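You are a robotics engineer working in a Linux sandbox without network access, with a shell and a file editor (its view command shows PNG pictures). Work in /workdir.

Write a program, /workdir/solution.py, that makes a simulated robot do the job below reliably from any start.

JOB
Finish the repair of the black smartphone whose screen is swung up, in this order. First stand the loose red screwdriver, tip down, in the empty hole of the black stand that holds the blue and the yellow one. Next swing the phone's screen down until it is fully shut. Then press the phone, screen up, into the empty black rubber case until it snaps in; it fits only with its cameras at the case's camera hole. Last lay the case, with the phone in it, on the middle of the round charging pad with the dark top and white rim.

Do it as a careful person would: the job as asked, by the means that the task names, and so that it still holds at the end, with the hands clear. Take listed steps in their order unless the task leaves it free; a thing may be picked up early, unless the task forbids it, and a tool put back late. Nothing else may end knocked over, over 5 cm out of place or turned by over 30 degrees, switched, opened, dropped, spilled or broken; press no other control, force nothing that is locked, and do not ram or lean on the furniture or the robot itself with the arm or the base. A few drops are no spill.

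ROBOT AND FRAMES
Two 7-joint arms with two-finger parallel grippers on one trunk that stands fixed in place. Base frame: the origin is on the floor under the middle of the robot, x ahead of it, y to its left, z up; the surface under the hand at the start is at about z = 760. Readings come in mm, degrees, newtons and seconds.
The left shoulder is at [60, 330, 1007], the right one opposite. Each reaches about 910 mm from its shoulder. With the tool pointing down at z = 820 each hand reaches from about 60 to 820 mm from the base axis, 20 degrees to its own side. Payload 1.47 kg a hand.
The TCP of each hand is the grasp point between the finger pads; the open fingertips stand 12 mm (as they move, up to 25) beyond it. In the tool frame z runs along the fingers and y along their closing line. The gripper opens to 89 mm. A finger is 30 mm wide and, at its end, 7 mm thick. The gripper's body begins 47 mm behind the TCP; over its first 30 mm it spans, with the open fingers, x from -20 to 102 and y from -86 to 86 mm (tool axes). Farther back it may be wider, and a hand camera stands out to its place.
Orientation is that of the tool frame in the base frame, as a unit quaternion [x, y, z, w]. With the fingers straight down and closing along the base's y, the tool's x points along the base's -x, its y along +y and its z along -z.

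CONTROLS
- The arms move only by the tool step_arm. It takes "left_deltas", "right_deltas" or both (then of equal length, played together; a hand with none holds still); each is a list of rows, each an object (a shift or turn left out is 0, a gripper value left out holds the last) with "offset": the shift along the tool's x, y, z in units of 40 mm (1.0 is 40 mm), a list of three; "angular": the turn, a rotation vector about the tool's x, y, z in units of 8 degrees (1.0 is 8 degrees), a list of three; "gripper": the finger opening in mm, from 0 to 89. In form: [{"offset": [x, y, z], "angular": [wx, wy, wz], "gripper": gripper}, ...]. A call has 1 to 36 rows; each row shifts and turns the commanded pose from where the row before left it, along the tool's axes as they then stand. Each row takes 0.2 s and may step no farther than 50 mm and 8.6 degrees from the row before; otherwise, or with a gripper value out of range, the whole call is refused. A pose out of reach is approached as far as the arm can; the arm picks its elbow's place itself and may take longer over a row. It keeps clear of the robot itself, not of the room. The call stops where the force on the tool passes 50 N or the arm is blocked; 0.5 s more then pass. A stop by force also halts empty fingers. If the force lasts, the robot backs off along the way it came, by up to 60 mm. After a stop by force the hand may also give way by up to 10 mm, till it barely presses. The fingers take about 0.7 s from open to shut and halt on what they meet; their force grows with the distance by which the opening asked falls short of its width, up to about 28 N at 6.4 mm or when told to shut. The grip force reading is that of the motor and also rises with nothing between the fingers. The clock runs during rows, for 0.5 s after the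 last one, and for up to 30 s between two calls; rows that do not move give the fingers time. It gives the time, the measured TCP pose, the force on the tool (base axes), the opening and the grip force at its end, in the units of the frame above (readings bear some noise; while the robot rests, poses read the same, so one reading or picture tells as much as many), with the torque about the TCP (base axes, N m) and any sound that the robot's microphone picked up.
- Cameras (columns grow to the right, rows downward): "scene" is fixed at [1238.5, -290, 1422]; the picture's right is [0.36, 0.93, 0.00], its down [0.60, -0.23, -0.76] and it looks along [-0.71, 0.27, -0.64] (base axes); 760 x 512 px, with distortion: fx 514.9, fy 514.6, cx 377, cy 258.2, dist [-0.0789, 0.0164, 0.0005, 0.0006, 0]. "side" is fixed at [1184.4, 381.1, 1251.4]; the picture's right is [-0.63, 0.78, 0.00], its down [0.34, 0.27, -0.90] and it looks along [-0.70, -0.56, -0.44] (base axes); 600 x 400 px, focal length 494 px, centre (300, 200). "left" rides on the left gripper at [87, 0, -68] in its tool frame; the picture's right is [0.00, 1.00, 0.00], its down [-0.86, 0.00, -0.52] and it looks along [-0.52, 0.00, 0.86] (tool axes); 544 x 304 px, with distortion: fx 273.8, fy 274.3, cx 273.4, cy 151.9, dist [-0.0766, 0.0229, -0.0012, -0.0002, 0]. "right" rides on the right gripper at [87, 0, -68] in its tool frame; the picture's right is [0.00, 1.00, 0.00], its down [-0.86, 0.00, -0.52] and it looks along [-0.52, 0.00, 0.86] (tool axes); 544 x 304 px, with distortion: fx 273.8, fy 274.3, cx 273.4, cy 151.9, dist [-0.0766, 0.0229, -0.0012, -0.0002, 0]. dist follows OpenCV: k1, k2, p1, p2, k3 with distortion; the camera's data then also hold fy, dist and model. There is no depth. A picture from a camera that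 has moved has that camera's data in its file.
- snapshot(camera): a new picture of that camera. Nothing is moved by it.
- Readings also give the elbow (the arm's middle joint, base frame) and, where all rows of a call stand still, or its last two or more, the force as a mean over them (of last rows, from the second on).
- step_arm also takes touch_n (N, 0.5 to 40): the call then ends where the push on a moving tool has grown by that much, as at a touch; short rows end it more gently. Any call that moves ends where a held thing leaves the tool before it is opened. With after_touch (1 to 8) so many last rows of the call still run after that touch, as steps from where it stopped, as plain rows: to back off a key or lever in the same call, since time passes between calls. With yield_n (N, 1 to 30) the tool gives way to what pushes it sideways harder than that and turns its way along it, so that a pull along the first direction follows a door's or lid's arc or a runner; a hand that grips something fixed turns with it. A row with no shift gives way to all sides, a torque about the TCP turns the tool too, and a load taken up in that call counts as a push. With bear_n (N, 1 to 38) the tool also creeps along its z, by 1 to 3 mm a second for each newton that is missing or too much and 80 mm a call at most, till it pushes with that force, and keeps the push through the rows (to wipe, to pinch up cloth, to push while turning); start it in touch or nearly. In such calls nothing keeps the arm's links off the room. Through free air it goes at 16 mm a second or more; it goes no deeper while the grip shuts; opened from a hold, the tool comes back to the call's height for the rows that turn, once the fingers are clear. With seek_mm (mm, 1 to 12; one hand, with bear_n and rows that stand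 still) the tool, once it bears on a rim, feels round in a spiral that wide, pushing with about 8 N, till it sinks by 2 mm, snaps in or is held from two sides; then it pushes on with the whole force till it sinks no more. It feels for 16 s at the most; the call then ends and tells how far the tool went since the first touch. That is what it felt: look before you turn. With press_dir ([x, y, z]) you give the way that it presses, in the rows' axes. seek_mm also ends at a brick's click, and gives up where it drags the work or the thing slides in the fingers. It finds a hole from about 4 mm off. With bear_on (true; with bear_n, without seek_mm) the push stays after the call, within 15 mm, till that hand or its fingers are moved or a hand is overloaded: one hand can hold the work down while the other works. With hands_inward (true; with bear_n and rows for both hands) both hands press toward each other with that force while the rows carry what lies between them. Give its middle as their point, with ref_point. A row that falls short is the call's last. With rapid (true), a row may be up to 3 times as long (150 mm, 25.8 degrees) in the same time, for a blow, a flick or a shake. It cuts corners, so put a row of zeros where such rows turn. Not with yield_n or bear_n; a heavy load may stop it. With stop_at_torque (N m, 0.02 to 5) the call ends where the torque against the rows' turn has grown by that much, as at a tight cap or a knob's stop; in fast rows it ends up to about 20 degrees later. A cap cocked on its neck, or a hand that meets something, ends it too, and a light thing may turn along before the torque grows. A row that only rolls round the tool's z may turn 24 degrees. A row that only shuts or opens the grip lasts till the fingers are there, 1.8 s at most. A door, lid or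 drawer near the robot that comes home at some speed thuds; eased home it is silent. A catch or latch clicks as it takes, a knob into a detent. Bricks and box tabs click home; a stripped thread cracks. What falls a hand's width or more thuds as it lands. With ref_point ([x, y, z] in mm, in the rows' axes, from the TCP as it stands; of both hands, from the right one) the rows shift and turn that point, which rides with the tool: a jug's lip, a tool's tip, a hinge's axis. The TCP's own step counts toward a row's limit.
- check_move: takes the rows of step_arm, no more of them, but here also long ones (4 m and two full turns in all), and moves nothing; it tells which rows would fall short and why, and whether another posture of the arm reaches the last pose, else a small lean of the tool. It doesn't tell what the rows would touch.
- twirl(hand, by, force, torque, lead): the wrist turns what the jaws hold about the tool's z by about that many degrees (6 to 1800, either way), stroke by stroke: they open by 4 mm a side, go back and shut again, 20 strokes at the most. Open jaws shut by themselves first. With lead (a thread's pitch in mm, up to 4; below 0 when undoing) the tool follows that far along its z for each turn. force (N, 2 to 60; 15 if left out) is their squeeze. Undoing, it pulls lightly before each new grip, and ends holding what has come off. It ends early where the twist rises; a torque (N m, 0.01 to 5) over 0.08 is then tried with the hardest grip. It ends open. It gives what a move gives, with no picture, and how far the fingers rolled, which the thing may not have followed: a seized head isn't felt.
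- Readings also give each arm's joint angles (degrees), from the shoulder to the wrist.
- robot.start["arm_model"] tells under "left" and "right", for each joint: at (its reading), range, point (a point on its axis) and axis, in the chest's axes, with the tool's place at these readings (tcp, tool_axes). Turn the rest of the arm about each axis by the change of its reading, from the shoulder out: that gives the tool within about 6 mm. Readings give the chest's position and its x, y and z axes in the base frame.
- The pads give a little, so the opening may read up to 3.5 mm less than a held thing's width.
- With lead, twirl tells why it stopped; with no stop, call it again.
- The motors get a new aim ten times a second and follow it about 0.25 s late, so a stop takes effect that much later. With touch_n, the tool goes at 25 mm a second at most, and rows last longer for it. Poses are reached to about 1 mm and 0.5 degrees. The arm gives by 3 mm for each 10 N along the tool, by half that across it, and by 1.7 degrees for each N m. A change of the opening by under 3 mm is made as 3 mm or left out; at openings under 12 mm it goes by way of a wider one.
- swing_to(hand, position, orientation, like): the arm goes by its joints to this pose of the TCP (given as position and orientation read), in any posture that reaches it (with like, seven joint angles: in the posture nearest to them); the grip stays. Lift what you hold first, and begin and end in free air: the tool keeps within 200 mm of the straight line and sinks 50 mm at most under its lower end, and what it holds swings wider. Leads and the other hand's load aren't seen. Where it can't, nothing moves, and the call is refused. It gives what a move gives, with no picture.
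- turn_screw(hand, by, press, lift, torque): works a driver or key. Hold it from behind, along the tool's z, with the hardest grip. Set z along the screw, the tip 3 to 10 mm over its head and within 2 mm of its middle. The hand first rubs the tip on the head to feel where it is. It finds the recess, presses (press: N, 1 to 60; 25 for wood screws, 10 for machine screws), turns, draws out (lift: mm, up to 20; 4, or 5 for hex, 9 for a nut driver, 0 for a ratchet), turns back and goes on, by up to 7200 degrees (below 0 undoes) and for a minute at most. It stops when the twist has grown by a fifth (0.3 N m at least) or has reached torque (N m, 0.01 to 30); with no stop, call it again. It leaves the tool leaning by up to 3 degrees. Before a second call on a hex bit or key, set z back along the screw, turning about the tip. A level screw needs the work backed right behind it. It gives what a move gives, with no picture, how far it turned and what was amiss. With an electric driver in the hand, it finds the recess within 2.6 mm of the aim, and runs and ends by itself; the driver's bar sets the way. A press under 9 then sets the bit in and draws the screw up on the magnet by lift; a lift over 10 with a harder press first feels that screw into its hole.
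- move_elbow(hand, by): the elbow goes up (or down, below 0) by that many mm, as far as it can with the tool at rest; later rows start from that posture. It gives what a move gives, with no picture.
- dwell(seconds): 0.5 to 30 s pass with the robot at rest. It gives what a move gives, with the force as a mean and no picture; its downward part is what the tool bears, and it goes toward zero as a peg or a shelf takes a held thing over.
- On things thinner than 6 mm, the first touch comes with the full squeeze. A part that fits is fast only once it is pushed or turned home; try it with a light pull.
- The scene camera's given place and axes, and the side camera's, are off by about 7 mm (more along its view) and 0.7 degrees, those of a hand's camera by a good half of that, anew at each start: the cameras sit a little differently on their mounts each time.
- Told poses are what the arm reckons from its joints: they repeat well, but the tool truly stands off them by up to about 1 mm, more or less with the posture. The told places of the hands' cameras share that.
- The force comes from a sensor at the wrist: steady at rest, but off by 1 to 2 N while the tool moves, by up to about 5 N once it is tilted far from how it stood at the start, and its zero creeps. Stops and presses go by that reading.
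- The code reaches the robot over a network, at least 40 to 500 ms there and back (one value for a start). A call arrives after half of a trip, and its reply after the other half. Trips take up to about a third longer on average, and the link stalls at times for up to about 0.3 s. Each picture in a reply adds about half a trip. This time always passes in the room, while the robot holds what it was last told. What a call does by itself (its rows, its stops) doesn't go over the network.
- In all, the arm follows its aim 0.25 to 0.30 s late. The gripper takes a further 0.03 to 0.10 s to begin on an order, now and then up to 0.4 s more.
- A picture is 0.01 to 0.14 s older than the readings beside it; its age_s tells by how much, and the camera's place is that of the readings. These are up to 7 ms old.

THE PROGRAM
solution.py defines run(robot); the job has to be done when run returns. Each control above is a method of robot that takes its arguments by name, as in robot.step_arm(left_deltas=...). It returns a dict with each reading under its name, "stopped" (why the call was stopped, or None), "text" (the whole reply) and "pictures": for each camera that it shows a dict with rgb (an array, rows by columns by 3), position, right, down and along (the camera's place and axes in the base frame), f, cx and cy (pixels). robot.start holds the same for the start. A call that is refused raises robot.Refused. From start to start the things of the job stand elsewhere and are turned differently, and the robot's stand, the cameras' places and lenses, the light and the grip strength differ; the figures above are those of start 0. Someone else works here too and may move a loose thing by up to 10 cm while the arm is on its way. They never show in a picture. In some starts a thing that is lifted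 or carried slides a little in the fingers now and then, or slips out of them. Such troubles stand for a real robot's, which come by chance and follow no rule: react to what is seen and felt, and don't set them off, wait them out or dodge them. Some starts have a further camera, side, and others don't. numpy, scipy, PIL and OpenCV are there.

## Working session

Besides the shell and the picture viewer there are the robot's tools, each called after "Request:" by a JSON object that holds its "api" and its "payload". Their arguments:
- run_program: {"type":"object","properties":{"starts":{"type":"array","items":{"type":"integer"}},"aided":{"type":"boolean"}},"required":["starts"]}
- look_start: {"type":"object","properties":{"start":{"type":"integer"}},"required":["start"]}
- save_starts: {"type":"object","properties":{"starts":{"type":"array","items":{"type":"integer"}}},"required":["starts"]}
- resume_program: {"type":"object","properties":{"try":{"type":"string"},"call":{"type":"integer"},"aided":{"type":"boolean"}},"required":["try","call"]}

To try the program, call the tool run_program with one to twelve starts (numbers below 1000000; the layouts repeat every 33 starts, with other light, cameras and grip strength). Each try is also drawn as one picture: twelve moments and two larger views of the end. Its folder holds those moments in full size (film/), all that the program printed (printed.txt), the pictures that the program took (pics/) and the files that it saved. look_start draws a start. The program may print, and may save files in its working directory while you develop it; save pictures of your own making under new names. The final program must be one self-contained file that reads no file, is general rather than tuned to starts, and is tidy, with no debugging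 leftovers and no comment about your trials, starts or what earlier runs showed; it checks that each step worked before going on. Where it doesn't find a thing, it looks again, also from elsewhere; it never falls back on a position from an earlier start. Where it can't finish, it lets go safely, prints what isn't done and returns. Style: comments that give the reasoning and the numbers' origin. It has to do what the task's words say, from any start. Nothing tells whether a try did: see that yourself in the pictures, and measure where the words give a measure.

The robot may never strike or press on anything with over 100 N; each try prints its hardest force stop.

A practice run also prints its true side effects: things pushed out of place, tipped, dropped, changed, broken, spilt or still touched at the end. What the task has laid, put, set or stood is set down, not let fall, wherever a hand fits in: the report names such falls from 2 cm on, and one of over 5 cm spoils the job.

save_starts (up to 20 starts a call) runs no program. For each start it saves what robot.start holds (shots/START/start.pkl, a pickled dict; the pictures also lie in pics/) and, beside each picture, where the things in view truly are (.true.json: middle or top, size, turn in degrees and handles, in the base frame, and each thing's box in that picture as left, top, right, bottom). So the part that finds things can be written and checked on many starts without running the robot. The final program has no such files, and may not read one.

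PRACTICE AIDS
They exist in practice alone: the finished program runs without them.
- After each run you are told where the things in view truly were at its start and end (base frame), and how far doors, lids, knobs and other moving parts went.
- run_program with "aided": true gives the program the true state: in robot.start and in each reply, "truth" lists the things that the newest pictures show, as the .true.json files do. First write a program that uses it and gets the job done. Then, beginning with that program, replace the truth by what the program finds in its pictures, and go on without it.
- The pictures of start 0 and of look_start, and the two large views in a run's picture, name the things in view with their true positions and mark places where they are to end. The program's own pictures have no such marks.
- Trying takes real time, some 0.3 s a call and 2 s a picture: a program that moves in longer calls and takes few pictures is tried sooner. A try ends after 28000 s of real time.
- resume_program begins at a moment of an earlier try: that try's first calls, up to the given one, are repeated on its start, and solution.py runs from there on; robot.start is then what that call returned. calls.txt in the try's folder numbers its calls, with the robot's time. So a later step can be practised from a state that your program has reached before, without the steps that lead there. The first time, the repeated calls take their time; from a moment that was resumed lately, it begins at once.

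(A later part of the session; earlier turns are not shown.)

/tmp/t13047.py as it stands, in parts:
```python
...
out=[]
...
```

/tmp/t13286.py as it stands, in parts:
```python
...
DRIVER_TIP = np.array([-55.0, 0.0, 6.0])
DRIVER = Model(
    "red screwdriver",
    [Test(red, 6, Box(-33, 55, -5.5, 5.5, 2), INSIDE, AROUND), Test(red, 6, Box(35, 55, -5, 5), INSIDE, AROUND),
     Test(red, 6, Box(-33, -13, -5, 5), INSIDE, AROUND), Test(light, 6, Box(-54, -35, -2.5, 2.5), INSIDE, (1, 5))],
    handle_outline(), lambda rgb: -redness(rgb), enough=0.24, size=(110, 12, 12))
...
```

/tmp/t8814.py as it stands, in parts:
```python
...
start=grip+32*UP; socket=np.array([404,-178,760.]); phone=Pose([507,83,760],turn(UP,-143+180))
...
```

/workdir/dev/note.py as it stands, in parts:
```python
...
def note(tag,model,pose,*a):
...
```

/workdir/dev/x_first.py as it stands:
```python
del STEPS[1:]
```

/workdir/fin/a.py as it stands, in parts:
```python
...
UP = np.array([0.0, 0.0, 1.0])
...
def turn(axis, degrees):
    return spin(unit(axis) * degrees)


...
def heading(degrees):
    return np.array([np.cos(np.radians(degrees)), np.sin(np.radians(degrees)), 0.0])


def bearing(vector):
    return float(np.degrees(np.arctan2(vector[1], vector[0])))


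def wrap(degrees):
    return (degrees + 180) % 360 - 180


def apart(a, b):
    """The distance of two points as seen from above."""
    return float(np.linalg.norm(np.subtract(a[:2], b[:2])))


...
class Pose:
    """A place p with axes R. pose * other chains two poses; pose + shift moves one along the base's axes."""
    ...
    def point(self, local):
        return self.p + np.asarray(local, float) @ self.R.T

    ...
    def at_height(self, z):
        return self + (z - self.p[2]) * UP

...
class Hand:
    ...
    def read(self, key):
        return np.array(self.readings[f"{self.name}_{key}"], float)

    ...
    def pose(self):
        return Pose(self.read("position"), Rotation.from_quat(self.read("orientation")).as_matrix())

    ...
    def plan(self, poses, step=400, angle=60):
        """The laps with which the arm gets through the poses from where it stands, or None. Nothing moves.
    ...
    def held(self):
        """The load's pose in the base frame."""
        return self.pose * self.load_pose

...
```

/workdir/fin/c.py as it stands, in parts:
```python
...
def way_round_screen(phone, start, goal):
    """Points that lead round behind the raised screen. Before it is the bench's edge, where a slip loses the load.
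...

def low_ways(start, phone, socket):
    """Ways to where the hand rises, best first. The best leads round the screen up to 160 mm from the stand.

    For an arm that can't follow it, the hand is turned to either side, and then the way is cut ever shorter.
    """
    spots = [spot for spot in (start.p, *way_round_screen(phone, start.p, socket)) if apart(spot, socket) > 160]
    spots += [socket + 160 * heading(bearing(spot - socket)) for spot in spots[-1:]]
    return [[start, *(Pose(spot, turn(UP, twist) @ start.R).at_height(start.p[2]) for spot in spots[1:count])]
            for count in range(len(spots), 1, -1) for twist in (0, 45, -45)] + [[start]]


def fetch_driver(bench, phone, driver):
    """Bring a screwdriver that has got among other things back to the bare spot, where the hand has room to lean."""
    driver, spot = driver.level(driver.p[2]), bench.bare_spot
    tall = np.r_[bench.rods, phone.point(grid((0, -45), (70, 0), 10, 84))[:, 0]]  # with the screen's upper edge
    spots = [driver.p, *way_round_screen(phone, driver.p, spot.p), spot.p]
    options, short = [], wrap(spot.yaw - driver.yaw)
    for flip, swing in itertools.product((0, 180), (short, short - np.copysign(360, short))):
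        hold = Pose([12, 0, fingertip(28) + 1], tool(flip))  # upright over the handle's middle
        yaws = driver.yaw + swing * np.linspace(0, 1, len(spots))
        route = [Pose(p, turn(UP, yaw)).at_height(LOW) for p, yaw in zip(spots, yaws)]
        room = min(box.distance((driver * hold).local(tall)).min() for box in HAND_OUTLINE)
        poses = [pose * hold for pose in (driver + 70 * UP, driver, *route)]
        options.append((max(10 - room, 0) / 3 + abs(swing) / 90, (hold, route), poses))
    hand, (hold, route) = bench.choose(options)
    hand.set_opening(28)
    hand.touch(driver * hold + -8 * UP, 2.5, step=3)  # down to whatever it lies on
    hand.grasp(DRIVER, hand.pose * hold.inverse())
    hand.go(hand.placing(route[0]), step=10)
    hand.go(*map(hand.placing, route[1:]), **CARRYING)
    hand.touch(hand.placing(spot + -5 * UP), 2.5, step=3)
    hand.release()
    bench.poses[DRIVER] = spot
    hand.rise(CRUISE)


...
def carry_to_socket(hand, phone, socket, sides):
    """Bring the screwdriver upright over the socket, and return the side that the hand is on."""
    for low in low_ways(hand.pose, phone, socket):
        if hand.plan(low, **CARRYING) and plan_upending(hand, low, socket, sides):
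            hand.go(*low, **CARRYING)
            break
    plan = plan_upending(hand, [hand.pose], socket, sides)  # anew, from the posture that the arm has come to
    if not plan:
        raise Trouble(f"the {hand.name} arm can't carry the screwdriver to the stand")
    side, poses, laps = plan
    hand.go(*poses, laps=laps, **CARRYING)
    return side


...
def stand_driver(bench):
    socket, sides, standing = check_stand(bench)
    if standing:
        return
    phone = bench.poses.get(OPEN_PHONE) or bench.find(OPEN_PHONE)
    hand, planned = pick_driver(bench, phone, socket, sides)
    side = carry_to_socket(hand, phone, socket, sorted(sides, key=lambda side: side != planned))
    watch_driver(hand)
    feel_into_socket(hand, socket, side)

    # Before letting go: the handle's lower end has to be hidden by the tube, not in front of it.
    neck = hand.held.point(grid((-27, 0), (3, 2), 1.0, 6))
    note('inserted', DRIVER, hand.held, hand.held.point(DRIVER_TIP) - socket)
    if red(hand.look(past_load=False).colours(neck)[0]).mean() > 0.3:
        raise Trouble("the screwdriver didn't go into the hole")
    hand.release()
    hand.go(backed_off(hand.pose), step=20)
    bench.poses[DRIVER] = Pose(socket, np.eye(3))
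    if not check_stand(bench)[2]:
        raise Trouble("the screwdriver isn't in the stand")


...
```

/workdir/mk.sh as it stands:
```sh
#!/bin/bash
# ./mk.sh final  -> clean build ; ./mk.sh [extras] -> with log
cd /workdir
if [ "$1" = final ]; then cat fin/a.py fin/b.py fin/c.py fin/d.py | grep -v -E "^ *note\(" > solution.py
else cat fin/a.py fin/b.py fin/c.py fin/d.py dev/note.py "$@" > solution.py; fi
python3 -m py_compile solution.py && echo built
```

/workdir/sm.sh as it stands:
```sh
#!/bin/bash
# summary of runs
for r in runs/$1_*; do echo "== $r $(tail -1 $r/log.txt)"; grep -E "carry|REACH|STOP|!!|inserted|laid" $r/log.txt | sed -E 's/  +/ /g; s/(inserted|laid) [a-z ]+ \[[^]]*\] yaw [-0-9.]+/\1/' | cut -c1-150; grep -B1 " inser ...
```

Request:
{"api": "run_program", "payload": {"starts": [51,84,83,102,114,94,99,100], "aided": true}}

```text
start 51: the program ran to its end; ended at 443 s after 223 calls; force stops 0; side effects: none; picture: runs/054_start51/film.png
truly, at the start (base frame, mm): red precision screwdriver middle [260.0, 600.0, 766.0], turned -90.0 degrees; front driver stand hole top [412.0, 210.0, 764.0], turned -90.0 degrees; phone screen middle [338.0, 461.0, 804.0], turned to 95.0 degrees (shut 0.0, open 115.0); black phone case middle [237.0, 288.0, 765.0], turned -86.0 degrees; charging pad top [578.0, 273.0, 770.0], turned 169.0 degrees; square processor chip middle [25.0, 830.0, 763.0], turned -82.0 degrees; tiny power chip middle [0.0, 818.0, 763.0], turned -36.0 degrees; black memory chip middle [4.0, 852.0, 763.0], turned -59.0 degrees; yellow precision screwdriver middle [470.0, 212.0, 819.0], turned -90.0 degrees; blue precision screwdriver middle [442.0, 212.0, 819.0], turned -90.0 degrees; yellow oil bottle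 cap middle [168.0, 935.0, 828.0], turned -90.0 degrees; blue repaired board middle [10.0, 900.0, 764.0], turned -78.0 degrees; salmon soldering mat middle [-52.0, 875.0, 761.0], turned -90.0 degrees; left mouse button middle [271.0, 801.0, 781.0], slid to -0.0 (shut 0.0, open 1.0); black computer mouse middle [274.0, 773.0, 777.0], turned -112.0 degrees; yellow oil bottle middle [168.0, 935.0, 786.0], turned -90.0 degrees
truly, at the end (base frame, mm): red precision screwdriver middle [411.0, 208.0, 819.0], turned 46.0 degrees; front driver stand hole top [412.0, 210.0, 764.0], turned -90.0 degrees; phone screen middle [577.0, 271.0, 778.0], turned to -0.0 degrees (shut 0.0, open 115.0); black phone case middle [577.0, 271.0, 775.0], turned 66.0 degrees; charging pad top [578.0, 272.0, 770.0], turned 169.0 degrees; masking tape piece middle [438.0, 502.0, 777.0], turned -90.0 degrees; masking tape piece middle [451.0, 498.0, 777.0], turned -90.0 degrees; masking tape piece middle [438.0, 524.0, 777.0], turned -90.0 degrees; taped screen pouch middle [439.0, 510.0, 773.0], turned -89.0 degrees; navy screen pouch middle [430.0, 514.0, 766.0], turned -88.0 degrees; silver bubble pouch middle [414.0, 513.0, 761.0], turned -88.0 degrees; black speaker module middle [408.0, 335.0, 772.0], turned -152.0 degrees; red phone battery middle [403.0, 334.0, 768.0], turned -94.0 degrees; opened phone middle [414.0, 333.0, 767.0], turned -94.0 degrees; brown flex cable middle [470.0, 407.0, 762.0], turned -90.0 degrees; flat screen pouch middle [414.0, 334.0, 762.0], turned -89.0 degrees
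truly, parts that move: phone screen turns from 0 (shut) to 115 (open) degrees: 95 at the start, -0 to 95 on the way, -0 at the end; left mouse button slides from 0 (shut) to 1 (open) mm: -0 at the start, -0 to -0 on the way, -0 at the end; battery connector turns from 0 (shut) to 45 (open) degrees: 0 at the start, 0 to 0 on the way, 0 at the end; screen connector turns from 0 (shut) to 45 (open) degrees: 0 at the start, 0 to 0 on the way, 0 at the end; case side button slides from 0 (shut) to 1 (open) mm: -0 at the start, -0 to -0 on the way, -0 at the end; right mouse button slides from 0 (shut) to 1 (open) mm: -0 at the start, -0 to -0 on the way, -0 at the end; mouse wheel turns from 0 (shut) to 360 (open) degrees: -0 at the start, -0 to -0 on the way, -0 at the end; alcohol pump dish slides from 0 (shut) to 6 (open) mm: -0 at the start, -0 to -0 on the way, -0 at the end
Trying to press the phone into its case: the shut phone slipped out of the fingers.

start 84: the program ran to its end; ended at 426 s after 209 calls; force stops 0; side effects: none; picture: runs/054_start84/film.png
truly, at the start (base frame, mm): red precision screwdriver middle [260.0, 600.0, 766.0], turned -90.0 degrees; front driver stand hole top [412.0, 210.0, 764.0], turned -90.0 degrees; phone screen middle [338.0, 461.0, 804.0], turned to 95.0 degrees (shut 0.0, open 115.0); black phone case middle [237.0, 288.0, 765.0], turned -86.0 degrees; charging pad top [577.0, 273.0, 770.0], turned 169.0 degrees; yellow precision screwdriver middle [470.0, 212.0, 819.0], turned -90.0 degrees; blue precision screwdriver middle [442.0, 212.0, 819.0], turned -90.0 degrees; black driver stand middle [440.0, 210.0, 781.0], turned -90.0 degrees; wireless charging pad cord middle [571.0, 266.0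, 791.0]; grey loudspeaker middle [469.0, 300.0, 763.0], turned -90.0 degrees; clear zip bag middle [488.0, 301.0, 765.0], its own corners [[417.0, 303.0, 775.0], [452.0, 239.0, 763.0], [560.0, 299.0, 761.0], [524.0, 363.0, 762.0]], 100% lying open; wireless charging pad middle [577.0, 273.0, 765.0], turned 169.0 degrees; square processor chip middle [25.0, 830.0, 763.0], turned -82.0 degrees; wireless charging pad plug middle [670.0, 230.0, 772.0], turned -90.0 degrees; tiny power chip middle [0.0, 818.0, 763.0], turned -36.0 degrees; yellow oil bottle cap middle [168.0, 935.0, 828.0], turned -90.0 degrees
truly, at the end (base frame, mm): red precision screwdriver middle [410.0, 208.0, 819.0], turned 55.0 degrees; front driver stand hole top [412.0, 210.0, 764.0], turned -90.0 degrees; phone screen middle [578.0, 272.0, 778.0], turned to -0.0 degrees (shut 0.0, open 115.0); black phone case middle [578.0, 272.0, 775.0], turned 55.0 degrees; charging pad top [577.0, 273.0, 770.0], turned 169.0 degrees; masking tape piece middle [438.0, 502.0, 777.0], turned -90.0 degrees; masking tape piece middle [451.0, 498.0, 777.0], turned -90.0 degrees; masking tape piece middle [438.0, 524.0, 777.0], turned -90.0 degrees; taped screen pouch middle [439.0, 510.0, 773.0], turned -89.0 degrees; navy screen pouch middle [430.0, 515.0, 766.0], turned -88.0 degrees; silver bubble pouch middle [414.0, 514.0, 761.0], turned -88.0 degrees; black speaker module middle [408.0, 335.0, 772.0], turned -152.0 degrees; red phone battery middle [403.0, 334.0, 768.0], turned -94.0 degrees; opened phone middle [413.0, 333.0, 767.0], turned -94.0 degrees; brown flex cable middle [470.0, 407.0, 762.0], turned -90.0 degrees; flat screen pouch middle [414.0, 334.0, 762.0], turned -89.0 degrees
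truly, parts that move: phone screen turns from 0 (shut) to 115 (open) degrees: 95 at the start, -0 to 95 on the way, -0 at the end; battery connector turns from 0 (shut) to 45 (open) degrees: 0 at the start, 0 to 0 on the way, 0 at the end; screen connector turns from 0 (shut) to 45 (open) degrees: 0 at the start, 0 to 0 on the way, 0 at the end; case side button slides from 0 (shut) to 1 (open) mm: -0 at the start, -0 to -0 on the way, -0 at the end; right mouse button slides from 0 (shut) to 1 (open) mm: -0 at the start, -0 to -0 on the way, -0 at the end; left mouse button slides from 0 (shut) to 1 (open) mm: -0 at the start, -0 to -0 on the way, -0 at the end; mouse wheel turns from 0 (shut) to 360 (open) degrees: -0 at the start, -0 to -0 on the way, -0 at the end; phone power key slides from 0 (shut) to 1 (open) mm: -0 at the start, -0 to -0 on the way, -0 at the end
Trying to stand the red screwdriver in its hole: the left arm's move ended early (out of reach).

start 83: the program ran to its end; ended at 376 s after 185 calls; force stops 0; side effects: none; picture: runs/054_start83/film.png
truly, at the start (base frame, mm): red precision screwdriver middle [260.0, 600.0, 766.0], turned -90.0 degrees; front driver stand hole top [412.0, 210.0, 764.0], turned -90.0 degrees; phone screen middle [338.0, 461.0, 804.0], turned to 95.0 degrees (shut 0.0, open 115.0); black phone case middle [274.0, 241.0, 765.0], turned -109.0 degrees; charging pad top [582.0, 321.0, 770.0], turned 177.0 degrees; blue precision screwdriver middle [442.0, 212.0, 819.0], turned -90.0 degrees; yellow precision screwdriver middle [470.0, 212.0, 819.0], turned -90.0 degrees; square processor chip middle [25.0, 830.0, 763.0], turned -82.0 degrees; tiny power chip middle [0.0, 818.0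, 763.0], turned -36.0 degrees; black memory chip middle [4.0, 852.0, 763.0], turned -59.0 degrees; yellow oil bottle cap middle [168.0, 935.0, 828.0], turned -90.0 degrees; blue repaired board middle [10.0, 900.0, 764.0], turned -78.0 degrees; black driver stand middle [440.0, 210.0, 781.0], turned -90.0 degrees; salmon soldering mat middle [-52.0, 875.0, 761.0], turned -90.0 degrees; left mouse button middle [271.0, 801.0, 781.0], slid to -0.0 (shut 0.0, open 1.0); black computer mouse middle [274.0, 773.0, 777.0], turned -112.0 degrees
truly, at the end (base frame, mm): red precision screwdriver middle [410.0, 213.0, 819.0], turned 141.0 degrees; front driver stand hole top [412.0, 210.0, 764.0], turned -90.0 degrees; phone screen middle [587.0, 323.0, 778.0], turned to -0.0 degrees (shut 0.0, open 115.0); black phone case middle [586.0, 323.0, 775.0], turned 114.0 degrees; charging pad top [582.0, 321.0, 770.0], turned 177.0 degrees; masking tape piece middle [438.0, 502.0, 777.0], turned -90.0 degrees; masking tape piece middle [451.0, 498.0, 777.0], turned -90.0 degrees; masking tape piece middle [438.0, 524.0, 777.0], turned -90.0 degrees; taped screen pouch middle [439.0, 510.0, 773.0], turned -89.0 degrees; navy screen pouch middle [430.0, 514.0, 766.0], turned -88.0 degrees; silver bubble pouch middle [414.0, 513.0, 761.0], turned -88.0 degrees; black speaker module middle [408.0, 335.0, 772.0], turned -152.0 degrees; red phone battery middle [403.0, 334.0, 768.0], turned -94.0 degrees; opened phone middle [414.0, 333.0, 767.0], turned -94.0 degrees; brown flex cable middle [470.0, 407.0, 762.0], turned -90.0 degrees; flat screen pouch middle [414.0, 334.0, 762.0], turned -89.0 degrees
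truly, parts that move: phone screen turns from 0 (shut) to 115 (open) degrees: 95 at the start, -0 to 95 on the way, -0 at the end; left mouse button slides from 0 (shut) to 1 (open) mm: -0 at the start, -0 to -0 on the way, -0 at the end; battery connector turns from 0 (shut) to 45 (open) degrees: 0 at the start, 0 to 0 on the way, 0 at the end; screen connector turns from 0 (shut) to 45 (open) degrees: 0 at the start, 0 to 0 on the way, 0 at the end; case side button slides from 0 (shut) to 1 (open) mm: -0 at the start, -0 to -0 on the way, -0 at the end; right mouse button slides from 0 (shut) to 1 (open) mm: -0 at the start, -0 to -0 on the way, -0 at the end; mouse wheel turns from 0 (shut) to 360 (open) degrees: -0 at the start, -0 to -0 on the way, -0 at the end; phone power key slides from 0 (shut) to 1 (open) mm: -0 at the start, -0 to -0 on the way, -0 at the end
Trying to stand the red screwdriver in its hole: the red screwdriver is not where it was.

start 102: the program ran to its end; ended at 413 s after 220 calls; force stops 0; side effects: none; picture: runs/054_start102/film.png
truly, at the start (base frame, mm): red precision screwdriver middle [310.0, 550.0, 766.0], turned -90.0 degrees; front driver stand hole top [462.0, 160.0, 764.0], turned -90.0 degrees; phone screen middle [388.0, 411.0, 804.0], turned to 95.0 degrees (shut 0.0, open 115.0); black phone case middle [350.0, 205.0, 765.0], turned -83.0 degrees; charging pad top [627.0, 225.0, 770.0], turned 177.0 degrees; blue precision screwdriver middle [492.0, 162.0, 819.0], turned -90.0 degrees; yellow precision screwdriver middle [520.0, 162.0, 819.0], turned -90.0 degrees; black driver stand middle [490.0, 160.0, 781.0], turned -90.0 degrees; case side button middle [385.0, 237.0, 765.0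], slid to -0.0 (shut 0.0, open 1.0); wireless charging pad cord middle [619.0, 211.0, 791.0]; grey loudspeaker middle [520.0, 250.0, 763.0], turned -90.0 degrees; clear zip bag middle [538.0, 252.0, 765.0], its own corners [[466.0, 247.0, 773.0], [507.0, 188.0, 760.0], [609.0, 257.0, 760.0], [567.0, 318.0, 762.0]], 100% lying open; black speaker module middle [458.0, 285.0, 772.0], turned -152.0 degrees; red phone battery middle [453.0, 284.0, 768.0], turned -94.0 degrees; opened phone middle [464.0, 283.0, 767.0], turned -94.0 degrees; flat screen pouch middle [464.0, 284.0, 762.0], turned -89.0 degrees
truly, at the end (base frame, mm): red precision screwdriver middle [459.0, 163.0, 819.0], turned 117.0 degrees; front driver stand hole top [462.0, 160.0, 764.0], turned -90.0 degrees; phone screen middle [627.0, 225.0, 778.0], turned to -0.0 degrees (shut 0.0, open 115.0); black phone case middle [627.0, 225.0, 775.0], turned 54.0 degrees; charging pad top [627.0, 225.0, 770.0], turned 177.0 degrees; masking tape piece middle [488.0, 452.0, 777.0], turned -90.0 degrees; masking tape piece middle [488.0, 474.0, 777.0], turned -90.0 degrees; taped screen pouch middle [489.0, 460.0, 773.0], turned -89.0 degrees; masking tape piece middle [501.0, 448.0, 777.0], turned -90.0 degrees; silver bubble pouch middle [464.0, 463.0, 761.0], turned -88.0 degrees; navy screen pouch middle [480.0, 464.0, 766.0], turned -88.0 degrees; black speaker module middle [458.0, 285.0, 772.0], turned -152.0 degrees; red phone battery middle [453.0, 284.0, 768.0], turned -94.0 degrees; black card tray middle [482.0, 613.0, 772.0], turned -19.0 degrees; brown flex cable middle [520.0, 357.0, 762.0], turned -90.0 degrees; opened phone middle [464.0, 283.0, 767.0], turned -94.0 degrees
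truly, parts that move: phone screen turns from 0 (shut) to 115 (open) degrees: 95 at the start, -0 to 95 on the way, -0 at the end; case side button slides from 0 (shut) to 1 (open) mm: -0 at the start, -0 to -0 on the way, -0 at the end; screen connector turns from 0 (shut) to 45 (open) degrees: 0 at the start, 0 to 0 on the way, 0 at the end; battery connector turns from 0 (shut) to 45 (open) degrees: 0 at the start, 0 to 0 on the way, 0 at the end; right mouse button slides from 0 (shut) to 1 (open) mm: -0 at the start, -0 to -0 on the way, -0 at the end; left mouse button slides from 0 (shut) to 1 (open) mm: -0 at the start, -0 to -0 on the way, -0 at the end; mouse wheel turns from 0 (shut) to 360 (open) degrees: -0 at the start, -0 to -0 on the way, -0 at the end; phone power key slides from 0 (shut) to 1 (open) mm: -0 at the start, -0 to -0 on the way, -0 at the end

start 114: the program ran to its end; ended at 561 s after 283 calls; force stops 0; side effects: none; picture: runs/054_start114/film.png
truly, at the start (base frame, mm): red precision screwdriver middle [310.0, 350.0, 766.0], turned -90.0 degrees; front driver stand hole top [462.0, -40.0, 764.0], turned -90.0 degrees; phone screen middle [388.0, 211.0, 804.0], turned to 95.0 degrees (shut 0.0, open 115.0); black phone case middle [298.0, 9.0, 765.0], turned -72.0 degrees; charging pad top [632.0, 70.0, 770.0], turned 174.0 degrees; blue precision screwdriver middle [492.0, -38.0, 819.0], turned -90.0 degrees; yellow precision screwdriver middle [520.0, -38.0, 819.0], turned -90.0 degrees; microscope head middle [438.0, 741.0, 972.0], slid to -0.0 (shut 0.0, open 50.0); black driver stand middle [490.0, -40.0, 781.0], turned -90.0 degrees; right mouse button middle [349.0, 540.0, 780.0], slid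 to -0.0 (shut 0.0, open 1.0); left mouse button middle [321.0, 551.0, 781.0], slid to -0.0 (shut 0.0, open 1.0); mouse wheel middle [335.0, 550.0, 778.0], turned to -0.0 degrees (shut 0.0, open 360.0); black speaker module middle [458.0, 85.0, 772.0], turned -152.0 degrees; black computer mouse middle [324.0, 523.0, 777.0], turned -112.0 degrees; red phone battery middle [453.0, 84.0, 768.0], turned -94.0 degrees; opened phone middle [464.0, 83.0, 767.0], turned -94.0 degrees
truly, at the end (base frame, mm): red precision screwdriver middle [463.0, -37.0, 819.0], turned 65.0 degrees; front driver stand hole top [462.0, -40.0, 764.0], turned -90.0 degrees; phone screen middle [640.0, 73.0, 778.0], turned to -0.0 degrees (shut 0.0, open 115.0); black phone case middle [640.0, 73.0, 775.0], turned 119.0 degrees; charging pad top [627.0, 67.0, 770.0], turned 175.0 degrees; right mouse button middle [349.0, 540.0, 780.0], slid to -0.0 (shut 0.0, open 1.0); black computer mouse middle [324.0, 523.0, 777.0], turned -112.0 degrees; left mouse button middle [321.0, 551.0, 781.0], slid to -0.0 (shut 0.0, open 1.0); microscope head middle [438.0, 741.0, 972.0], slid to -0.0 (shut 0.0, open 50.0); mouse wheel middle [335.0, 550.0, 778.0], turned to -0.0 degrees (shut 0.0, open 360.0); patterned cloth scrap middle [320.0, 499.0, 760.0], its own corners [[305.0, 575.0, 760.0], [251.0, 464.0, 760.0], [334.0, 424.0, 760.0], [388.0, 535.0, 760.0]], 100% lying open; black card tray middle [482.0, 413.0, 772.0], turned -19.0 degrees; stripped phone chassis middle [479.0, 455.0, 769.0], turned -88.0 degrees; green main board middle [489.0, 462.0, 772.0], turned -110.0 degrees; white paper slip middle [461.0, 420.0, 760.0], its own corners [[424.0, 491.0, 760.0], [413.0, 356.0, 760.0], [497.0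, 349.0, 760.0], [508.0, 485.0, 760.0]], 100% lying open; black back cover middle [470.0, 437.0, 763.0], turned -86.0 degrees
truly, parts that move: phone screen turns from 0 (shut) to 115 (open) degrees: 95 at the start, -0 to 95 on the way, -0 at the end; microscope head slides from 0 (shut) to 50 (open) mm: -0 at the start, -0 to -0 on the way, -0 at the end; right mouse button slides from 0 (shut) to 1 (open) mm: -0 at the start, -0 to -0 on the way, -0 at the end; left mouse button slides from 0 (shut) to 1 (open) mm: -0 at the start, -0 to -0 on the way, -0 at the end; mouse wheel turns from 0 (shut) to 360 (open) degrees: -0 at the start, -0 to -0 on the way, -0 at the end; screen connector turns from 0 (shut) to 45 (open) degrees: 0 at the start, 0 to 0 on the way, 0 at the end; battery connector turns from 0 (shut) to 45 (open) degrees: 0 at the start, 0 to 0 on the way, 0 at the end; case side button slides from 0 (shut) to 1 (open) mm: -0 at the start, -0 to -0 on the way, -0 at the end
Trying to lay the case on the charging pad: the case isn't flat on the middle of the pad.
Trying to lay the case on the charging pad: the case isn't flat on the middle of the pad.

start 94: the program ran to its end; ended at 732 s after 328 calls; force stops 0; side effects: none; picture: runs/054_start94/film.png
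truly, at the start (base frame, mm): red precision screwdriver middle [260.0, 550.0, 766.0], turned -90.0 degrees; front driver stand hole top [412.0, 160.0, 764.0], turned -90.0 degrees; phone screen middle [338.0, 411.0, 804.0], turned to 95.0 degrees (shut 0.0, open 115.0); black phone case middle [300.0, 205.0, 765.0], turned -83.0 degrees; charging pad top [581.0, 274.0, 770.0], turned 38.0 degrees; masking tape piece middle [438.0, 452.0, 777.0], turned -90.0 degrees; masking tape piece middle [438.0, 474.0, 777.0], turned -90.0 degrees; masking tape piece middle [451.0, 448.0, 777.0], turned -90.0 degrees; taped screen pouch middle [439.0, 460.0, 773.0], turned -89.0 degrees; navy screen pouch middle [430.0, 464.0, 766.0], turned -88.0 degrees; silver bubble pouch middle [414.0, 463.0, 761.0], turned -88.0 degrees; screen connector middle [320.0, 422.0, 764.0], turned to 0.0 degrees (shut 0.0, open 45.0); battery connector middle [317.0, 400.0, 764.0], turned to 0.0 degrees (shut 0.0, open 45.0); black smartphone middle [300.0, 416.0, 763.0], turned -98.0 degrees; black phone battery middle [292.0, 415.0, 763.0], turned -98.0 degrees; yellow precision screwdriver middle [470.0, 162.0, 819.0], turned -90.0 degrees
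truly, at the end (base frame, mm): red precision screwdriver middle [408.0, 156.0, 817.0], turned -164.0 degrees; front driver stand hole top [412.0, 160.0, 764.0], turned -90.0 degrees; phone screen middle [581.0, 274.0, 778.0], turned to -0.0 degrees (shut 0.0, open 115.0); black phone case middle [581.0, 274.0, 775.0], turned -108.0 degrees; charging pad top [581.0, 274.0, 770.0], turned 38.0 degrees; masking tape piece middle [438.0, 452.0, 777.0], turned -90.0 degrees; masking tape piece middle [438.0, 474.0, 777.0], turned -90.0 degrees; masking tape piece middle [451.0, 448.0, 777.0], turned -90.0 degrees; taped screen pouch middle [439.0, 460.0, 773.0], turned -89.0 degrees; navy screen pouch middle [430.0, 464.0, 766.0], turned -88.0 degrees; silver bubble pouch middle [414.0, 463.0, 761.0], turned -88.0 degrees; brown flex cable middle [470.0, 357.0, 762.0], turned -90.0 degrees; black button flex middle [506.0, 440.0, 762.0], turned -90.0 degrees; black speaker module middle [409.0, 284.0, 772.0], turned -153.0 degrees; tan flex cable middle [509.0, 430.0, 762.0], turned -90.0 degrees; black card tray middle [432.0, 614.0, 772.0], turned -19.0 degrees
truly, parts that move: phone screen turns from 0 (shut) to 115 (open) degrees: 95 at the start, -0 to 95 on the way, -0 at the end; screen connector turns from 0 (shut) to 45 (open) degrees: 0 at the start, 0 to 0 on the way, 0 at the end; battery connector turns from 0 (shut) to 45 (open) degrees: 0 at the start, 0 to 0 on the way, 0 at the end; case side button slides from 0 (shut) to 1 (open) mm: -0 at the start, -0 to -0 on the way, -0 at the end; right mouse button slides from 0 (shut) to 1 (open) mm: -0 at the start, -0 to -0 on the way, -0 at the end; left mouse button slides from 0 (shut) to 1 (open) mm: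 -0 at the start, -0 to -0 on the way, -0 at the end; mouse wheel turns from 0 (shut) to 360 (open) degrees: -0 at the start, -0 to -0 on the way, -0 at the end; phone power key slides from 0 (shut) to 1 (open) mm: -0 at the start, -0 to -0 on the way, -0 at the end
Trying to stand the red screwdriver in its hole: the left arm's move ended early (out of reach).
Trying to stand the red screwdriver in its hole: the left arm's move ended early (out of reach).
Trying to press the phone into its case: the shut phone slipped out of the fingers.

start 99: the program ran to its end; ended at 429 s after 204 calls; force stops 0; side effects: none; picture: runs/054_start99/film.png
truly, at the start (base frame, mm): red precision screwdriver middle [643.0, 205.0, 766.0], turned -135.0 degrees; front driver stand hole top [475.0, -178.0, 764.0], turned -135.0 degrees; phone screen middle [600.0, 52.0, 804.0], turned to 95.0 degrees (shut 0.0, open 115.0); black phone case middle [418.0, -40.0, 765.0], turned -94.0 degrees; charging pad top [676.0, -218.0, 770.0], turned 144.0 degrees; blue precision screwdriver middle [498.0, -198.0, 819.0], turned -135.0 degrees; yellow precision screwdriver middle [518.0, -218.0, 819.0], turned -135.0 degrees; black driver stand middle [495.0, -198.0, 781.0], turned -135.0 degrees; black phone battery middle [570.0, 87.0, 763.0], turned -143.0 degrees; black smartphone middle [577.0, 82.0, 763.0], turned -143.0 degrees; black speaker module middle [560.0, -87.0, 772.0], turned 163.0 degrees; battery connector middle [578.0, 59.0, 764.0], turned to 0.0 degrees (shut 0.0, open 45.0); red phone battery middle [557.0, -84.0, 768.0], turned -139.0 degrees; screen connector middle [595.0, 72.0, 764.0], turned to 0.0 degrees (shut 0.0, open 45.0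); opened phone middle [564.0, -92.0, 767.0], turned -139.0 degrees; flat screen pouch middle [564.0, -91.0, 762.0], turned -134.0 degrees
truly, at the end (base frame, mm): red precision screwdriver middle [476.0, -184.0, 818.0], turned 0.0 degrees; front driver stand hole top [475.0, -178.0, 764.0], turned -135.0 degrees; phone screen middle [680.0, -220.0, 778.0], turned to -0.0 degrees (shut 0.0, open 115.0); black phone case middle [680.0, -220.0, 775.0], turned 84.0 degrees; charging pad top [676.0, -218.0, 770.0], turned 144.0 degrees; yellow precision screwdriver middle [518.0, -218.0, 819.0], turned -135.0 degrees; blue precision screwdriver middle [498.0, -198.0, 819.0], turned -135.0 degrees; black driver stand middle [495.0, -198.0, 781.0], turned -135.0 degrees; square processor chip middle [640.0, 534.0, 763.0], turned -127.0 degrees
truly, parts that move: phone screen turns from 0 (shut) to 115 (open) degrees: 95 at the start, -0 to 95 on the way, -0 at the end; battery connector turns from 0 (shut) to 45 (open) degrees: 0 at the start, 0 to 0 on the way, 0 at the end; screen connector turns from 0 (shut) to 45 (open) degrees: 0 at the start, 0 to 0 on the way, 0 at the end; case side button slides from 0 (shut) to 1 (open) mm: -0 at the start, -0 to -0 on the way, -0 at the end; right mouse button slides from 0 (shut) to 1 (open) mm: -0 at the start, -0 to -0 on the way, -0 at the end; left mouse button slides from 0 (shut) to 1 (open) mm: -0 at the start, -0 to -0 on the way, -0 at the end; mouse wheel turns from 0 (shut) to 360 (open) degrees: -0 at the start, -0 to -0 on the way, -0 at the end; phone power key slides from 0 (shut) to 1 (open) mm: -0 at the start, -0 to -0 on the way, -0 at the end
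Trying to lay the case on the charging pad: the phone in its case slipped out of the fingers.

start 100: the program ran to its end; ended at 451 s after 200 calls; force stops 0; side effects: none; picture: runs/054_start100/film.png
truly, at the start (base frame, mm): red precision screwdriver middle [537.0, 170.0, 766.0], turned -135.0 degrees; front driver stand hole top [369.0, -213.0, 764.0], turned -135.0 degrees; phone screen middle [494.0, 17.0, 804.0], turned to 95.0 degrees (shut 0.0, open 115.0); black phone case middle [288.0, -91.0, 765.0], turned 164.0 degrees; charging pad top [571.0, -250.0, 770.0], turned -116.0 degrees; blue precision screwdriver middle [392.0, -233.0, 819.0], turned -135.0 degrees; yellow precision screwdriver middle [412.0, -253.0, 819.0], turned -135.0 degrees; black phone battery middle [464.0, 52.0, 763.0], turned -143.0 degrees; black smartphone middle [471.0, 47.0, 763.0], turned -143.0 degrees; screen connector middle [489.0, 37.0, 764.0], turned to 0.0 degrees (shut 0.0, open 45.0); battery connector middle [472.0, 23.0, 764.0], turned to 0.0 degrees (shut 0.0, open 45.0); black speaker module middle [454.0, -122.0, 772.0], turned 163.0 degrees; red phone battery middle [451.0, -119.0, 768.0], turned -139.0 degrees; opened phone middle [458.0, -127.0, 767.0], turned -139.0 degrees; black driver stand middle [389.0, -233.0, 781.0], turned -135.0 degrees; flat screen pouch middle [458.0, -126.0, 762.0], turned -134.0 degrees
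truly, at the end (base frame, mm): red precision screwdriver middle [372.0, -214.0, 819.0], turned 70.0 degrees; front driver stand hole top [369.0, -213.0, 764.0], turned -135.0 degrees; phone screen middle [571.0, -250.0, 778.0], turned to -0.0 degrees (shut 0.0, open 115.0); black phone case middle [571.0, -250.0, 775.0], turned -168.0 degrees; charging pad top [571.0, -250.0, 770.0], turned -116.0 degrees; yellow precision screwdriver middle [412.0, -253.0, 819.0], turned -135.0 degrees; blue precision screwdriver middle [392.0, -233.0, 819.0], turned -135.0 degrees; wireless charging pad plug middle [566.0, -382.0, 772.0], turned -135.0 degrees; black driver stand middle [389.0, -233.0, 781.0], turned -135.0 degrees; salmon soldering mat middle [511.0, 585.0, 761.0], turned -135.0 degrees; wireless charging pad cord middle [548.0, -329.0, 770.0]; blue repaired board middle [573.0, 559.0, 764.0], turned -123.0 degrees; grey loudspeaker middle [473.0, -191.0, 763.0], turned -135.0 degrees; clear zip bag middle [493.0, -199.0, 765.0], its own corners [[444.0, -147.0, 774.0], [424.0, -217.0, 767.0], [542.0, -251.0, 760.0], [563.0, -180.0, 762.0]], 100% lying open; black smartphone middle [571.0, -250.0, 774.0], turned -169.0 degrees; black phone battery middle [567.0, -243.0, 775.0], turned -169.0 degrees
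truly, parts that move: phone screen turns from 0 (shut) to 115 (open) degrees: 95 at the start, -0 to 95 on the way, -0 at the end; screen connector turns from 0 (shut) to 45 (open) degrees: 0 at the start, 0 to 0 on the way, 0 at the end; battery connector turns from 0 (shut) to 45 (open) degrees: 0 at the start, 0 to 0 on the way, 0 at the end; case side button slides from 0 (shut) to 1 (open) mm: -0 at the start, -0 to -0 on the way, -0 at the end; right mouse button slides from 0 (shut) to 1 (open) mm: -0 at the start, -0 to -0 on the way, -0 at the end; left mouse button slides from 0 (shut) to 1 (open) mm: -0 at the start, -0 to -0 on the way, -0 at the end; alcohol pump dish slides from 0 (shut) to 6 (open) mm: -0 at the start, -0 to -0 on the way, -0 at the end; fifth organiser lid turns from 0 (shut) to 120 (open) degrees: -0 at the start, -0 to -0 on the way, -0 at the end
Trying to lay the case on the charging pad: the phone in its case slipped out of the fingers.
```

```bash
cd /workdir && ./sm.sh 054
```

```text
== runs/054_start100 t450 #200 end, real 751 s
t130 #48 carry 6 0 160.08 False [0, 0, 0, 0, 0, 0, 0, 0, 0, 0]
t136 #50 carry 1 0 160.08 False [0, 0, 0, 0, 0]
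t156 #57 inserted ERR [-2.6 0.2 -1.3] 155.7 tilt 2/90 [ 0.6 -0.2 2.7]
t372 #161 STOP stopped in row 5 (right hand): the held thing left the tool; the commanded pose is now the measured 
t372 #161 !! Trying to lay the case on the charging pad: the phone in its case slipped out of the fingers.
t445 #199 laid ERR [ 0.4 0.5 -2. ] -0.5 tilt 1/0 0.0 green 280.06183
t156 #57 posture step_arm left [ 347.1 -204.5 842.4] [128. 51. -66. 119. -69. 8. -47.]
== runs/054_start102 t413 #220 end, real 716 s
t120 #63 carry 6 45 204.85 False [0, 0, 0, 0, 0, 0, 0, 0, 0, 0]
t128 #65 carry 1 0 204.85 False [0, 0, 0, 0, 0]
t146 #72 inserted ERR [ 0.3 0.9 -2.6] -75.5 tilt 0/90 [0.3 1. 1.4]
t408 #219 laid ERR [ 0.5 0.3 -2. ] -0.1 tilt 1/0 0.0 green 283.22015
t146 #72 posture step_arm left [441. 150.8 842.7] [ 30. 38. 32. 137. 84. -77. 167.]
== runs/054_start114 t560 #283 end, real 906 s
t192 #91 carry 6 45 155.12 False [0, 0, 0, 0, 0, 0, 0, 0, 0, 0]
t198 #93 carry 1 0 155.12 False [0, 0, 0, 0, 0]
t216 #100 inserted ERR [ 0.2 0.1 -1.4] 104.6 tilt 0/90 [ 0.3 -1.1 2.6]
t437 #216 laid ERR [-0.4 -0.8 -2.5] -0.6 tilt 12/7 11.64 green 304.48563
t437 #216 !! Trying to lay the case on the charging pad: the case isn't flat on the middle of the pad.
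t445 #220 laid ERR [-0.3 -1. -2.9] -0.6 tilt 12/7 11.34 green 308.46927
t498 #249 laid ERR [ 0.5 -0.2 -2.1] -0.3 tilt 10/7 10.29 green 0.0
t498 #249 !! Trying to lay the case on the charging pad: the case isn't flat on the middle of the pad.
t505 #253 laid ERR [ 0.2 -0.3 -3.5] -0.3 tilt 10/6 10.41 green 0.0
t555 #282 laid ERR [ 0.5 0.3 -2. ] 0.5 tilt 1/-0 0.0 green 299.9669
t216 #100 posture step_arm right [441.1 -31.2 852.7] [ 26. 28. 41. 129. -91. 88. -30.]
== runs/054_start51 t443 #223 end, real 777 s
t122 #46 carry 6 0 204.77 False [0, 0, 0, 0, 0, 0, -1, 0, 0, 0]
t126 #54 carry 1 0 134.77 False [0, 0, 0, 0, 0]
t145 #61 inserted ERR [ 0.6 0.7 -3.2] 92.8 tilt 1/90 [-0.1 -0.7 0.8]
t246 #109 STOP stopped in row 4 (left hand): the held thing left the tool; the commanded pose is now the measured o
t246 #109 !! Trying to press the phone into its case: the shut phone slipped out of the fingers.
t438 #222 laid ERR [ 0.1 -0.4 -2. ] 0.4 tilt 1/0 0.0 green 291.29553
t145 #61 posture step_arm left [394.8 226.2 845.4] [-24. -19. 26. 172. 119. 51. 31.]
== runs/054_start83 t376 #185 end, real 682 s
t98 #37 !! Trying to stand the red screwdriver in its hole: the red screwdriver is not where it was.
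t146 #59 carry 6 0 204.95 False [0, 0, 0, 0, 0, 0, -1, 0, 0, 0]
t151 #61 carry 1 0 204.95 False [0, -1, 0, 0, 0]
t171 #68 inserted ERR [ 0.2 0.8 -2.7] 63.3 tilt 1/90 [ 0.5 -0.1 1.3]
t371 #184 laid ERR [-0.2 -0. -2. ] -0.1 tilt 1/-0 0.0 green 289.85645
t171 #68 posture step_arm left [389.5 200. 846.3] [-51. -54. 119. 145. 138. -21. 143.]
== runs/054_start84 t426 #209 end, real 770 s
t114 #46 carry 6 0 204.99 False [0, 0, 0, 0, 0, 0, -1, 0, 0, 0]
t118 #49 carry 1 0 204.99 True [0, -1, 0, 0, 0, 0]
t128 #51 REACH step_arm 10 row 3 (row 3: the arm would meet the robot's body; short by 3.0 mm and 6.0 degrees)
t128 #51 !! Trying to stand the red screwdriver in its hole: the left arm's move ended early (out of reach).
t191 #77 carry 6 0 204.9 False [0, 0, 0, 0, 0, 0, -1, 0, 0, 0]
t196 #85 carry 1 0 134.9 False [0, 0, 0, 0, 0]
t214 #92 inserted ERR [ 0.6 -0.2 -2.3] -122.8 tilt 0/90 [ 1.2 -0.1 1.7]
t421 #208 laid ERR [ 0.4 0.2 -2. ] -0.1 tilt 1/0 0.0 green 282.79163
t214 #92 posture step_arm left [395.7 226.5 845.9] [-24. -19. 25. 172. 120. 50. 30.]
== runs/054_start94 t732 #328 end, real 1102 s
t124 #46 carry 6 0 205.07 False [0, 0, 0, 0, 0, 0, -1, 0, 0, 0]
t129 #49 carry 1 0 205.07 True [0, -1, 0, 0, 0, 0]
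t139 #51 REACH step_arm 10 row 2 (row 2: joint 2, 7 at its end (1 is at the shoulder); short by 3.0 mm and 4.0 degrees)
t139 #51 !! Trying to stand the red screwdriver in its hole: the left arm's move ended early (out of reach).
t147 #52 REACH step_arm 36 row 36 (row 36: the arm would meet the robot's body; short by 12.0 mm and 0.0 degrees)
t253 #93 carry 6 0 205.04 False [0, 0, 0, 0, 0, 0, 0, 0, 0, 0]
t258 #96 carry 1 0 205.04 True [0, -1, 0, 0, 0, 0]
t268 #98 REACH step_arm 10 row 2 (row 2: joint 2, 7 at its end (1 is at the shoulder); short by 3.0 mm and 4.0 degrees)
t268 #98 !! Trying to stand the red screwdriver in its hole: the left arm's move ended early (out of reach).
t276 #99 REACH step_arm 36 row 36 (row 36: the arm would meet the robot's body; short by 11.0 mm and 0.0 degrees)
t450 #171 carry 6 0 225.12 False [0, 0, 0, 0, 0, 0, -1, 0, 0, 0]
t455 #173 carry 1 0 225.12 False [0, -1, 0, 0, 0]
t477 #181 inserted ERR [-0.1 -0.6 -2.7] 126.3 tilt 1/90 [-0.4 0.2 1.3]
t572 #229 STOP stopped in row 1 (left hand): the held thing left the tool; the commanded pose is now the measured o
t572 #229 !! Trying to press the phone into its case: the shut phone slipped out of the fingers.
t728 #327 laid ERR [ 1.1 0.5 -2. ] -0.3 tilt 1/-0 0.0 green 259.87375
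t477 #181 posture step_arm left [395. 142.6 847.4] [ 52. 40. 14. 120. 113. -76. 163.]
== runs/054_start99 t429 #204 end, real 752 s
t124 #47 carry 6 0 90.08 False [0, 0, 0, 0, 0, 0, 0, 0, 0, 0]
t129 #49 carry 1 0 90.08 False [0, 0, 0, 0, 0]
t147 #56 inserted ERR [ 0.7 2.3 -1.7] -148.5 tilt 6/90 [ 1. -0.4 2.3]
t349 #162 STOP stopped in row 5 (right hand): the held thing left the tool; the commanded pose is now the measured 
t349 #162 !! Trying to lay the case on the charging pad: the phone in its case slipped out of the fingers.
t423 #203 laid ERR [-0.6 -0.5 -2. ] 0.2 tilt 1/-0 0.0 green 282.563
t147 #56 posture step_arm left [ 475.1 -154.8 843.6] [ 30. 31. 11. 111. 97. 38. 44.]
```

```bash
cd /workdir && python3 - <<'EOF'
s=open('fin/c.py').read()
def rep(a,b):
    global s
    assert s.count(a)==1,(a,s.count(a))
    s=s.replace(a,b)
old=s[s.index('def low_ways'):s.index('def fetch_driver')]
new='''def low_ways(start, phone, socket, twists=(0,)):
    """Ways to where the hand rises: round the screen up to 160 mm from the stand, then ever shorter, at last none.

    Each comes with each of the twists, by which the hand turns about the vertical as it sets out.
    """
    spots = [spot for spot in (start.p, *way_round_screen(phone, start.p, socket)) if apart(spot, socket) > 160]
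    spots += [socket + 160 * heading(bearing(spot - socket)) for spot in spots[-1:]]
    return [[start, *(Pose(spot, turn(UP, twist) @ start.R).at_height(start.p[2]) for spot in spots[1:count])]
            for count in range(len(spots), 1, -1) for twist in twists] + [[start]]


'''
rep(old,new)
rep('''    for low in low_ways(hand.pose, phone, socket):
        if hand.plan(low''','''    # A hand that leans along its arm straightens the wrist, which may then flip over and run into its limits. So it
    # is rather turned further off the arm's direction, and toward it only where the reach is needed.
    off = np.copysign(45, wrap(hand.pose.yaw - bearing(hand.pose.p - hand.shoulder)))
    for low in low_ways(hand.pose, phone, socket, (off, 0, -off)):
        if hand.plan(low''')
open('fin/c.py','w').write(s)
EOF
./mk.sh dev/x_first.py; sed -i 's/grep -B1 " inserted"/grep -B1 " inserted"/' sm.sh; python3 - <<'EOF'
s=open('/workdir/fin/c.py').read()
s=s.replace("note('inserted', DRIVER, hand.held, hand.held.point(DRIVER_TIP) - socket)","note('inserted', DRIVER, hand.held, hand.held.point(DRIVER_TIP) - socket, hand.read('joint angles').round())")
open('/workdir/fin/c.py','w').write(s)
EOF
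sed -i 's/; grep -B1 " inserted".*; done/; done/' sm.sh; cat sm.sh; ./mk.sh dev/x_first.py
```

```text
built
#!/bin/bash
# summary of runs
for r in runs/$1_*; do echo "== $r $(tail -1 $r/log.txt)"; grep -E "carry|REACH|STOP|!!|inserted|laid" $r/log.txt | sed -E 's/  +/ /g; s/(inserted|laid) [a-z ]+ \[[^]]*\] yaw [-0-9.]+/\1/' | cut -c1-150; done
built
```

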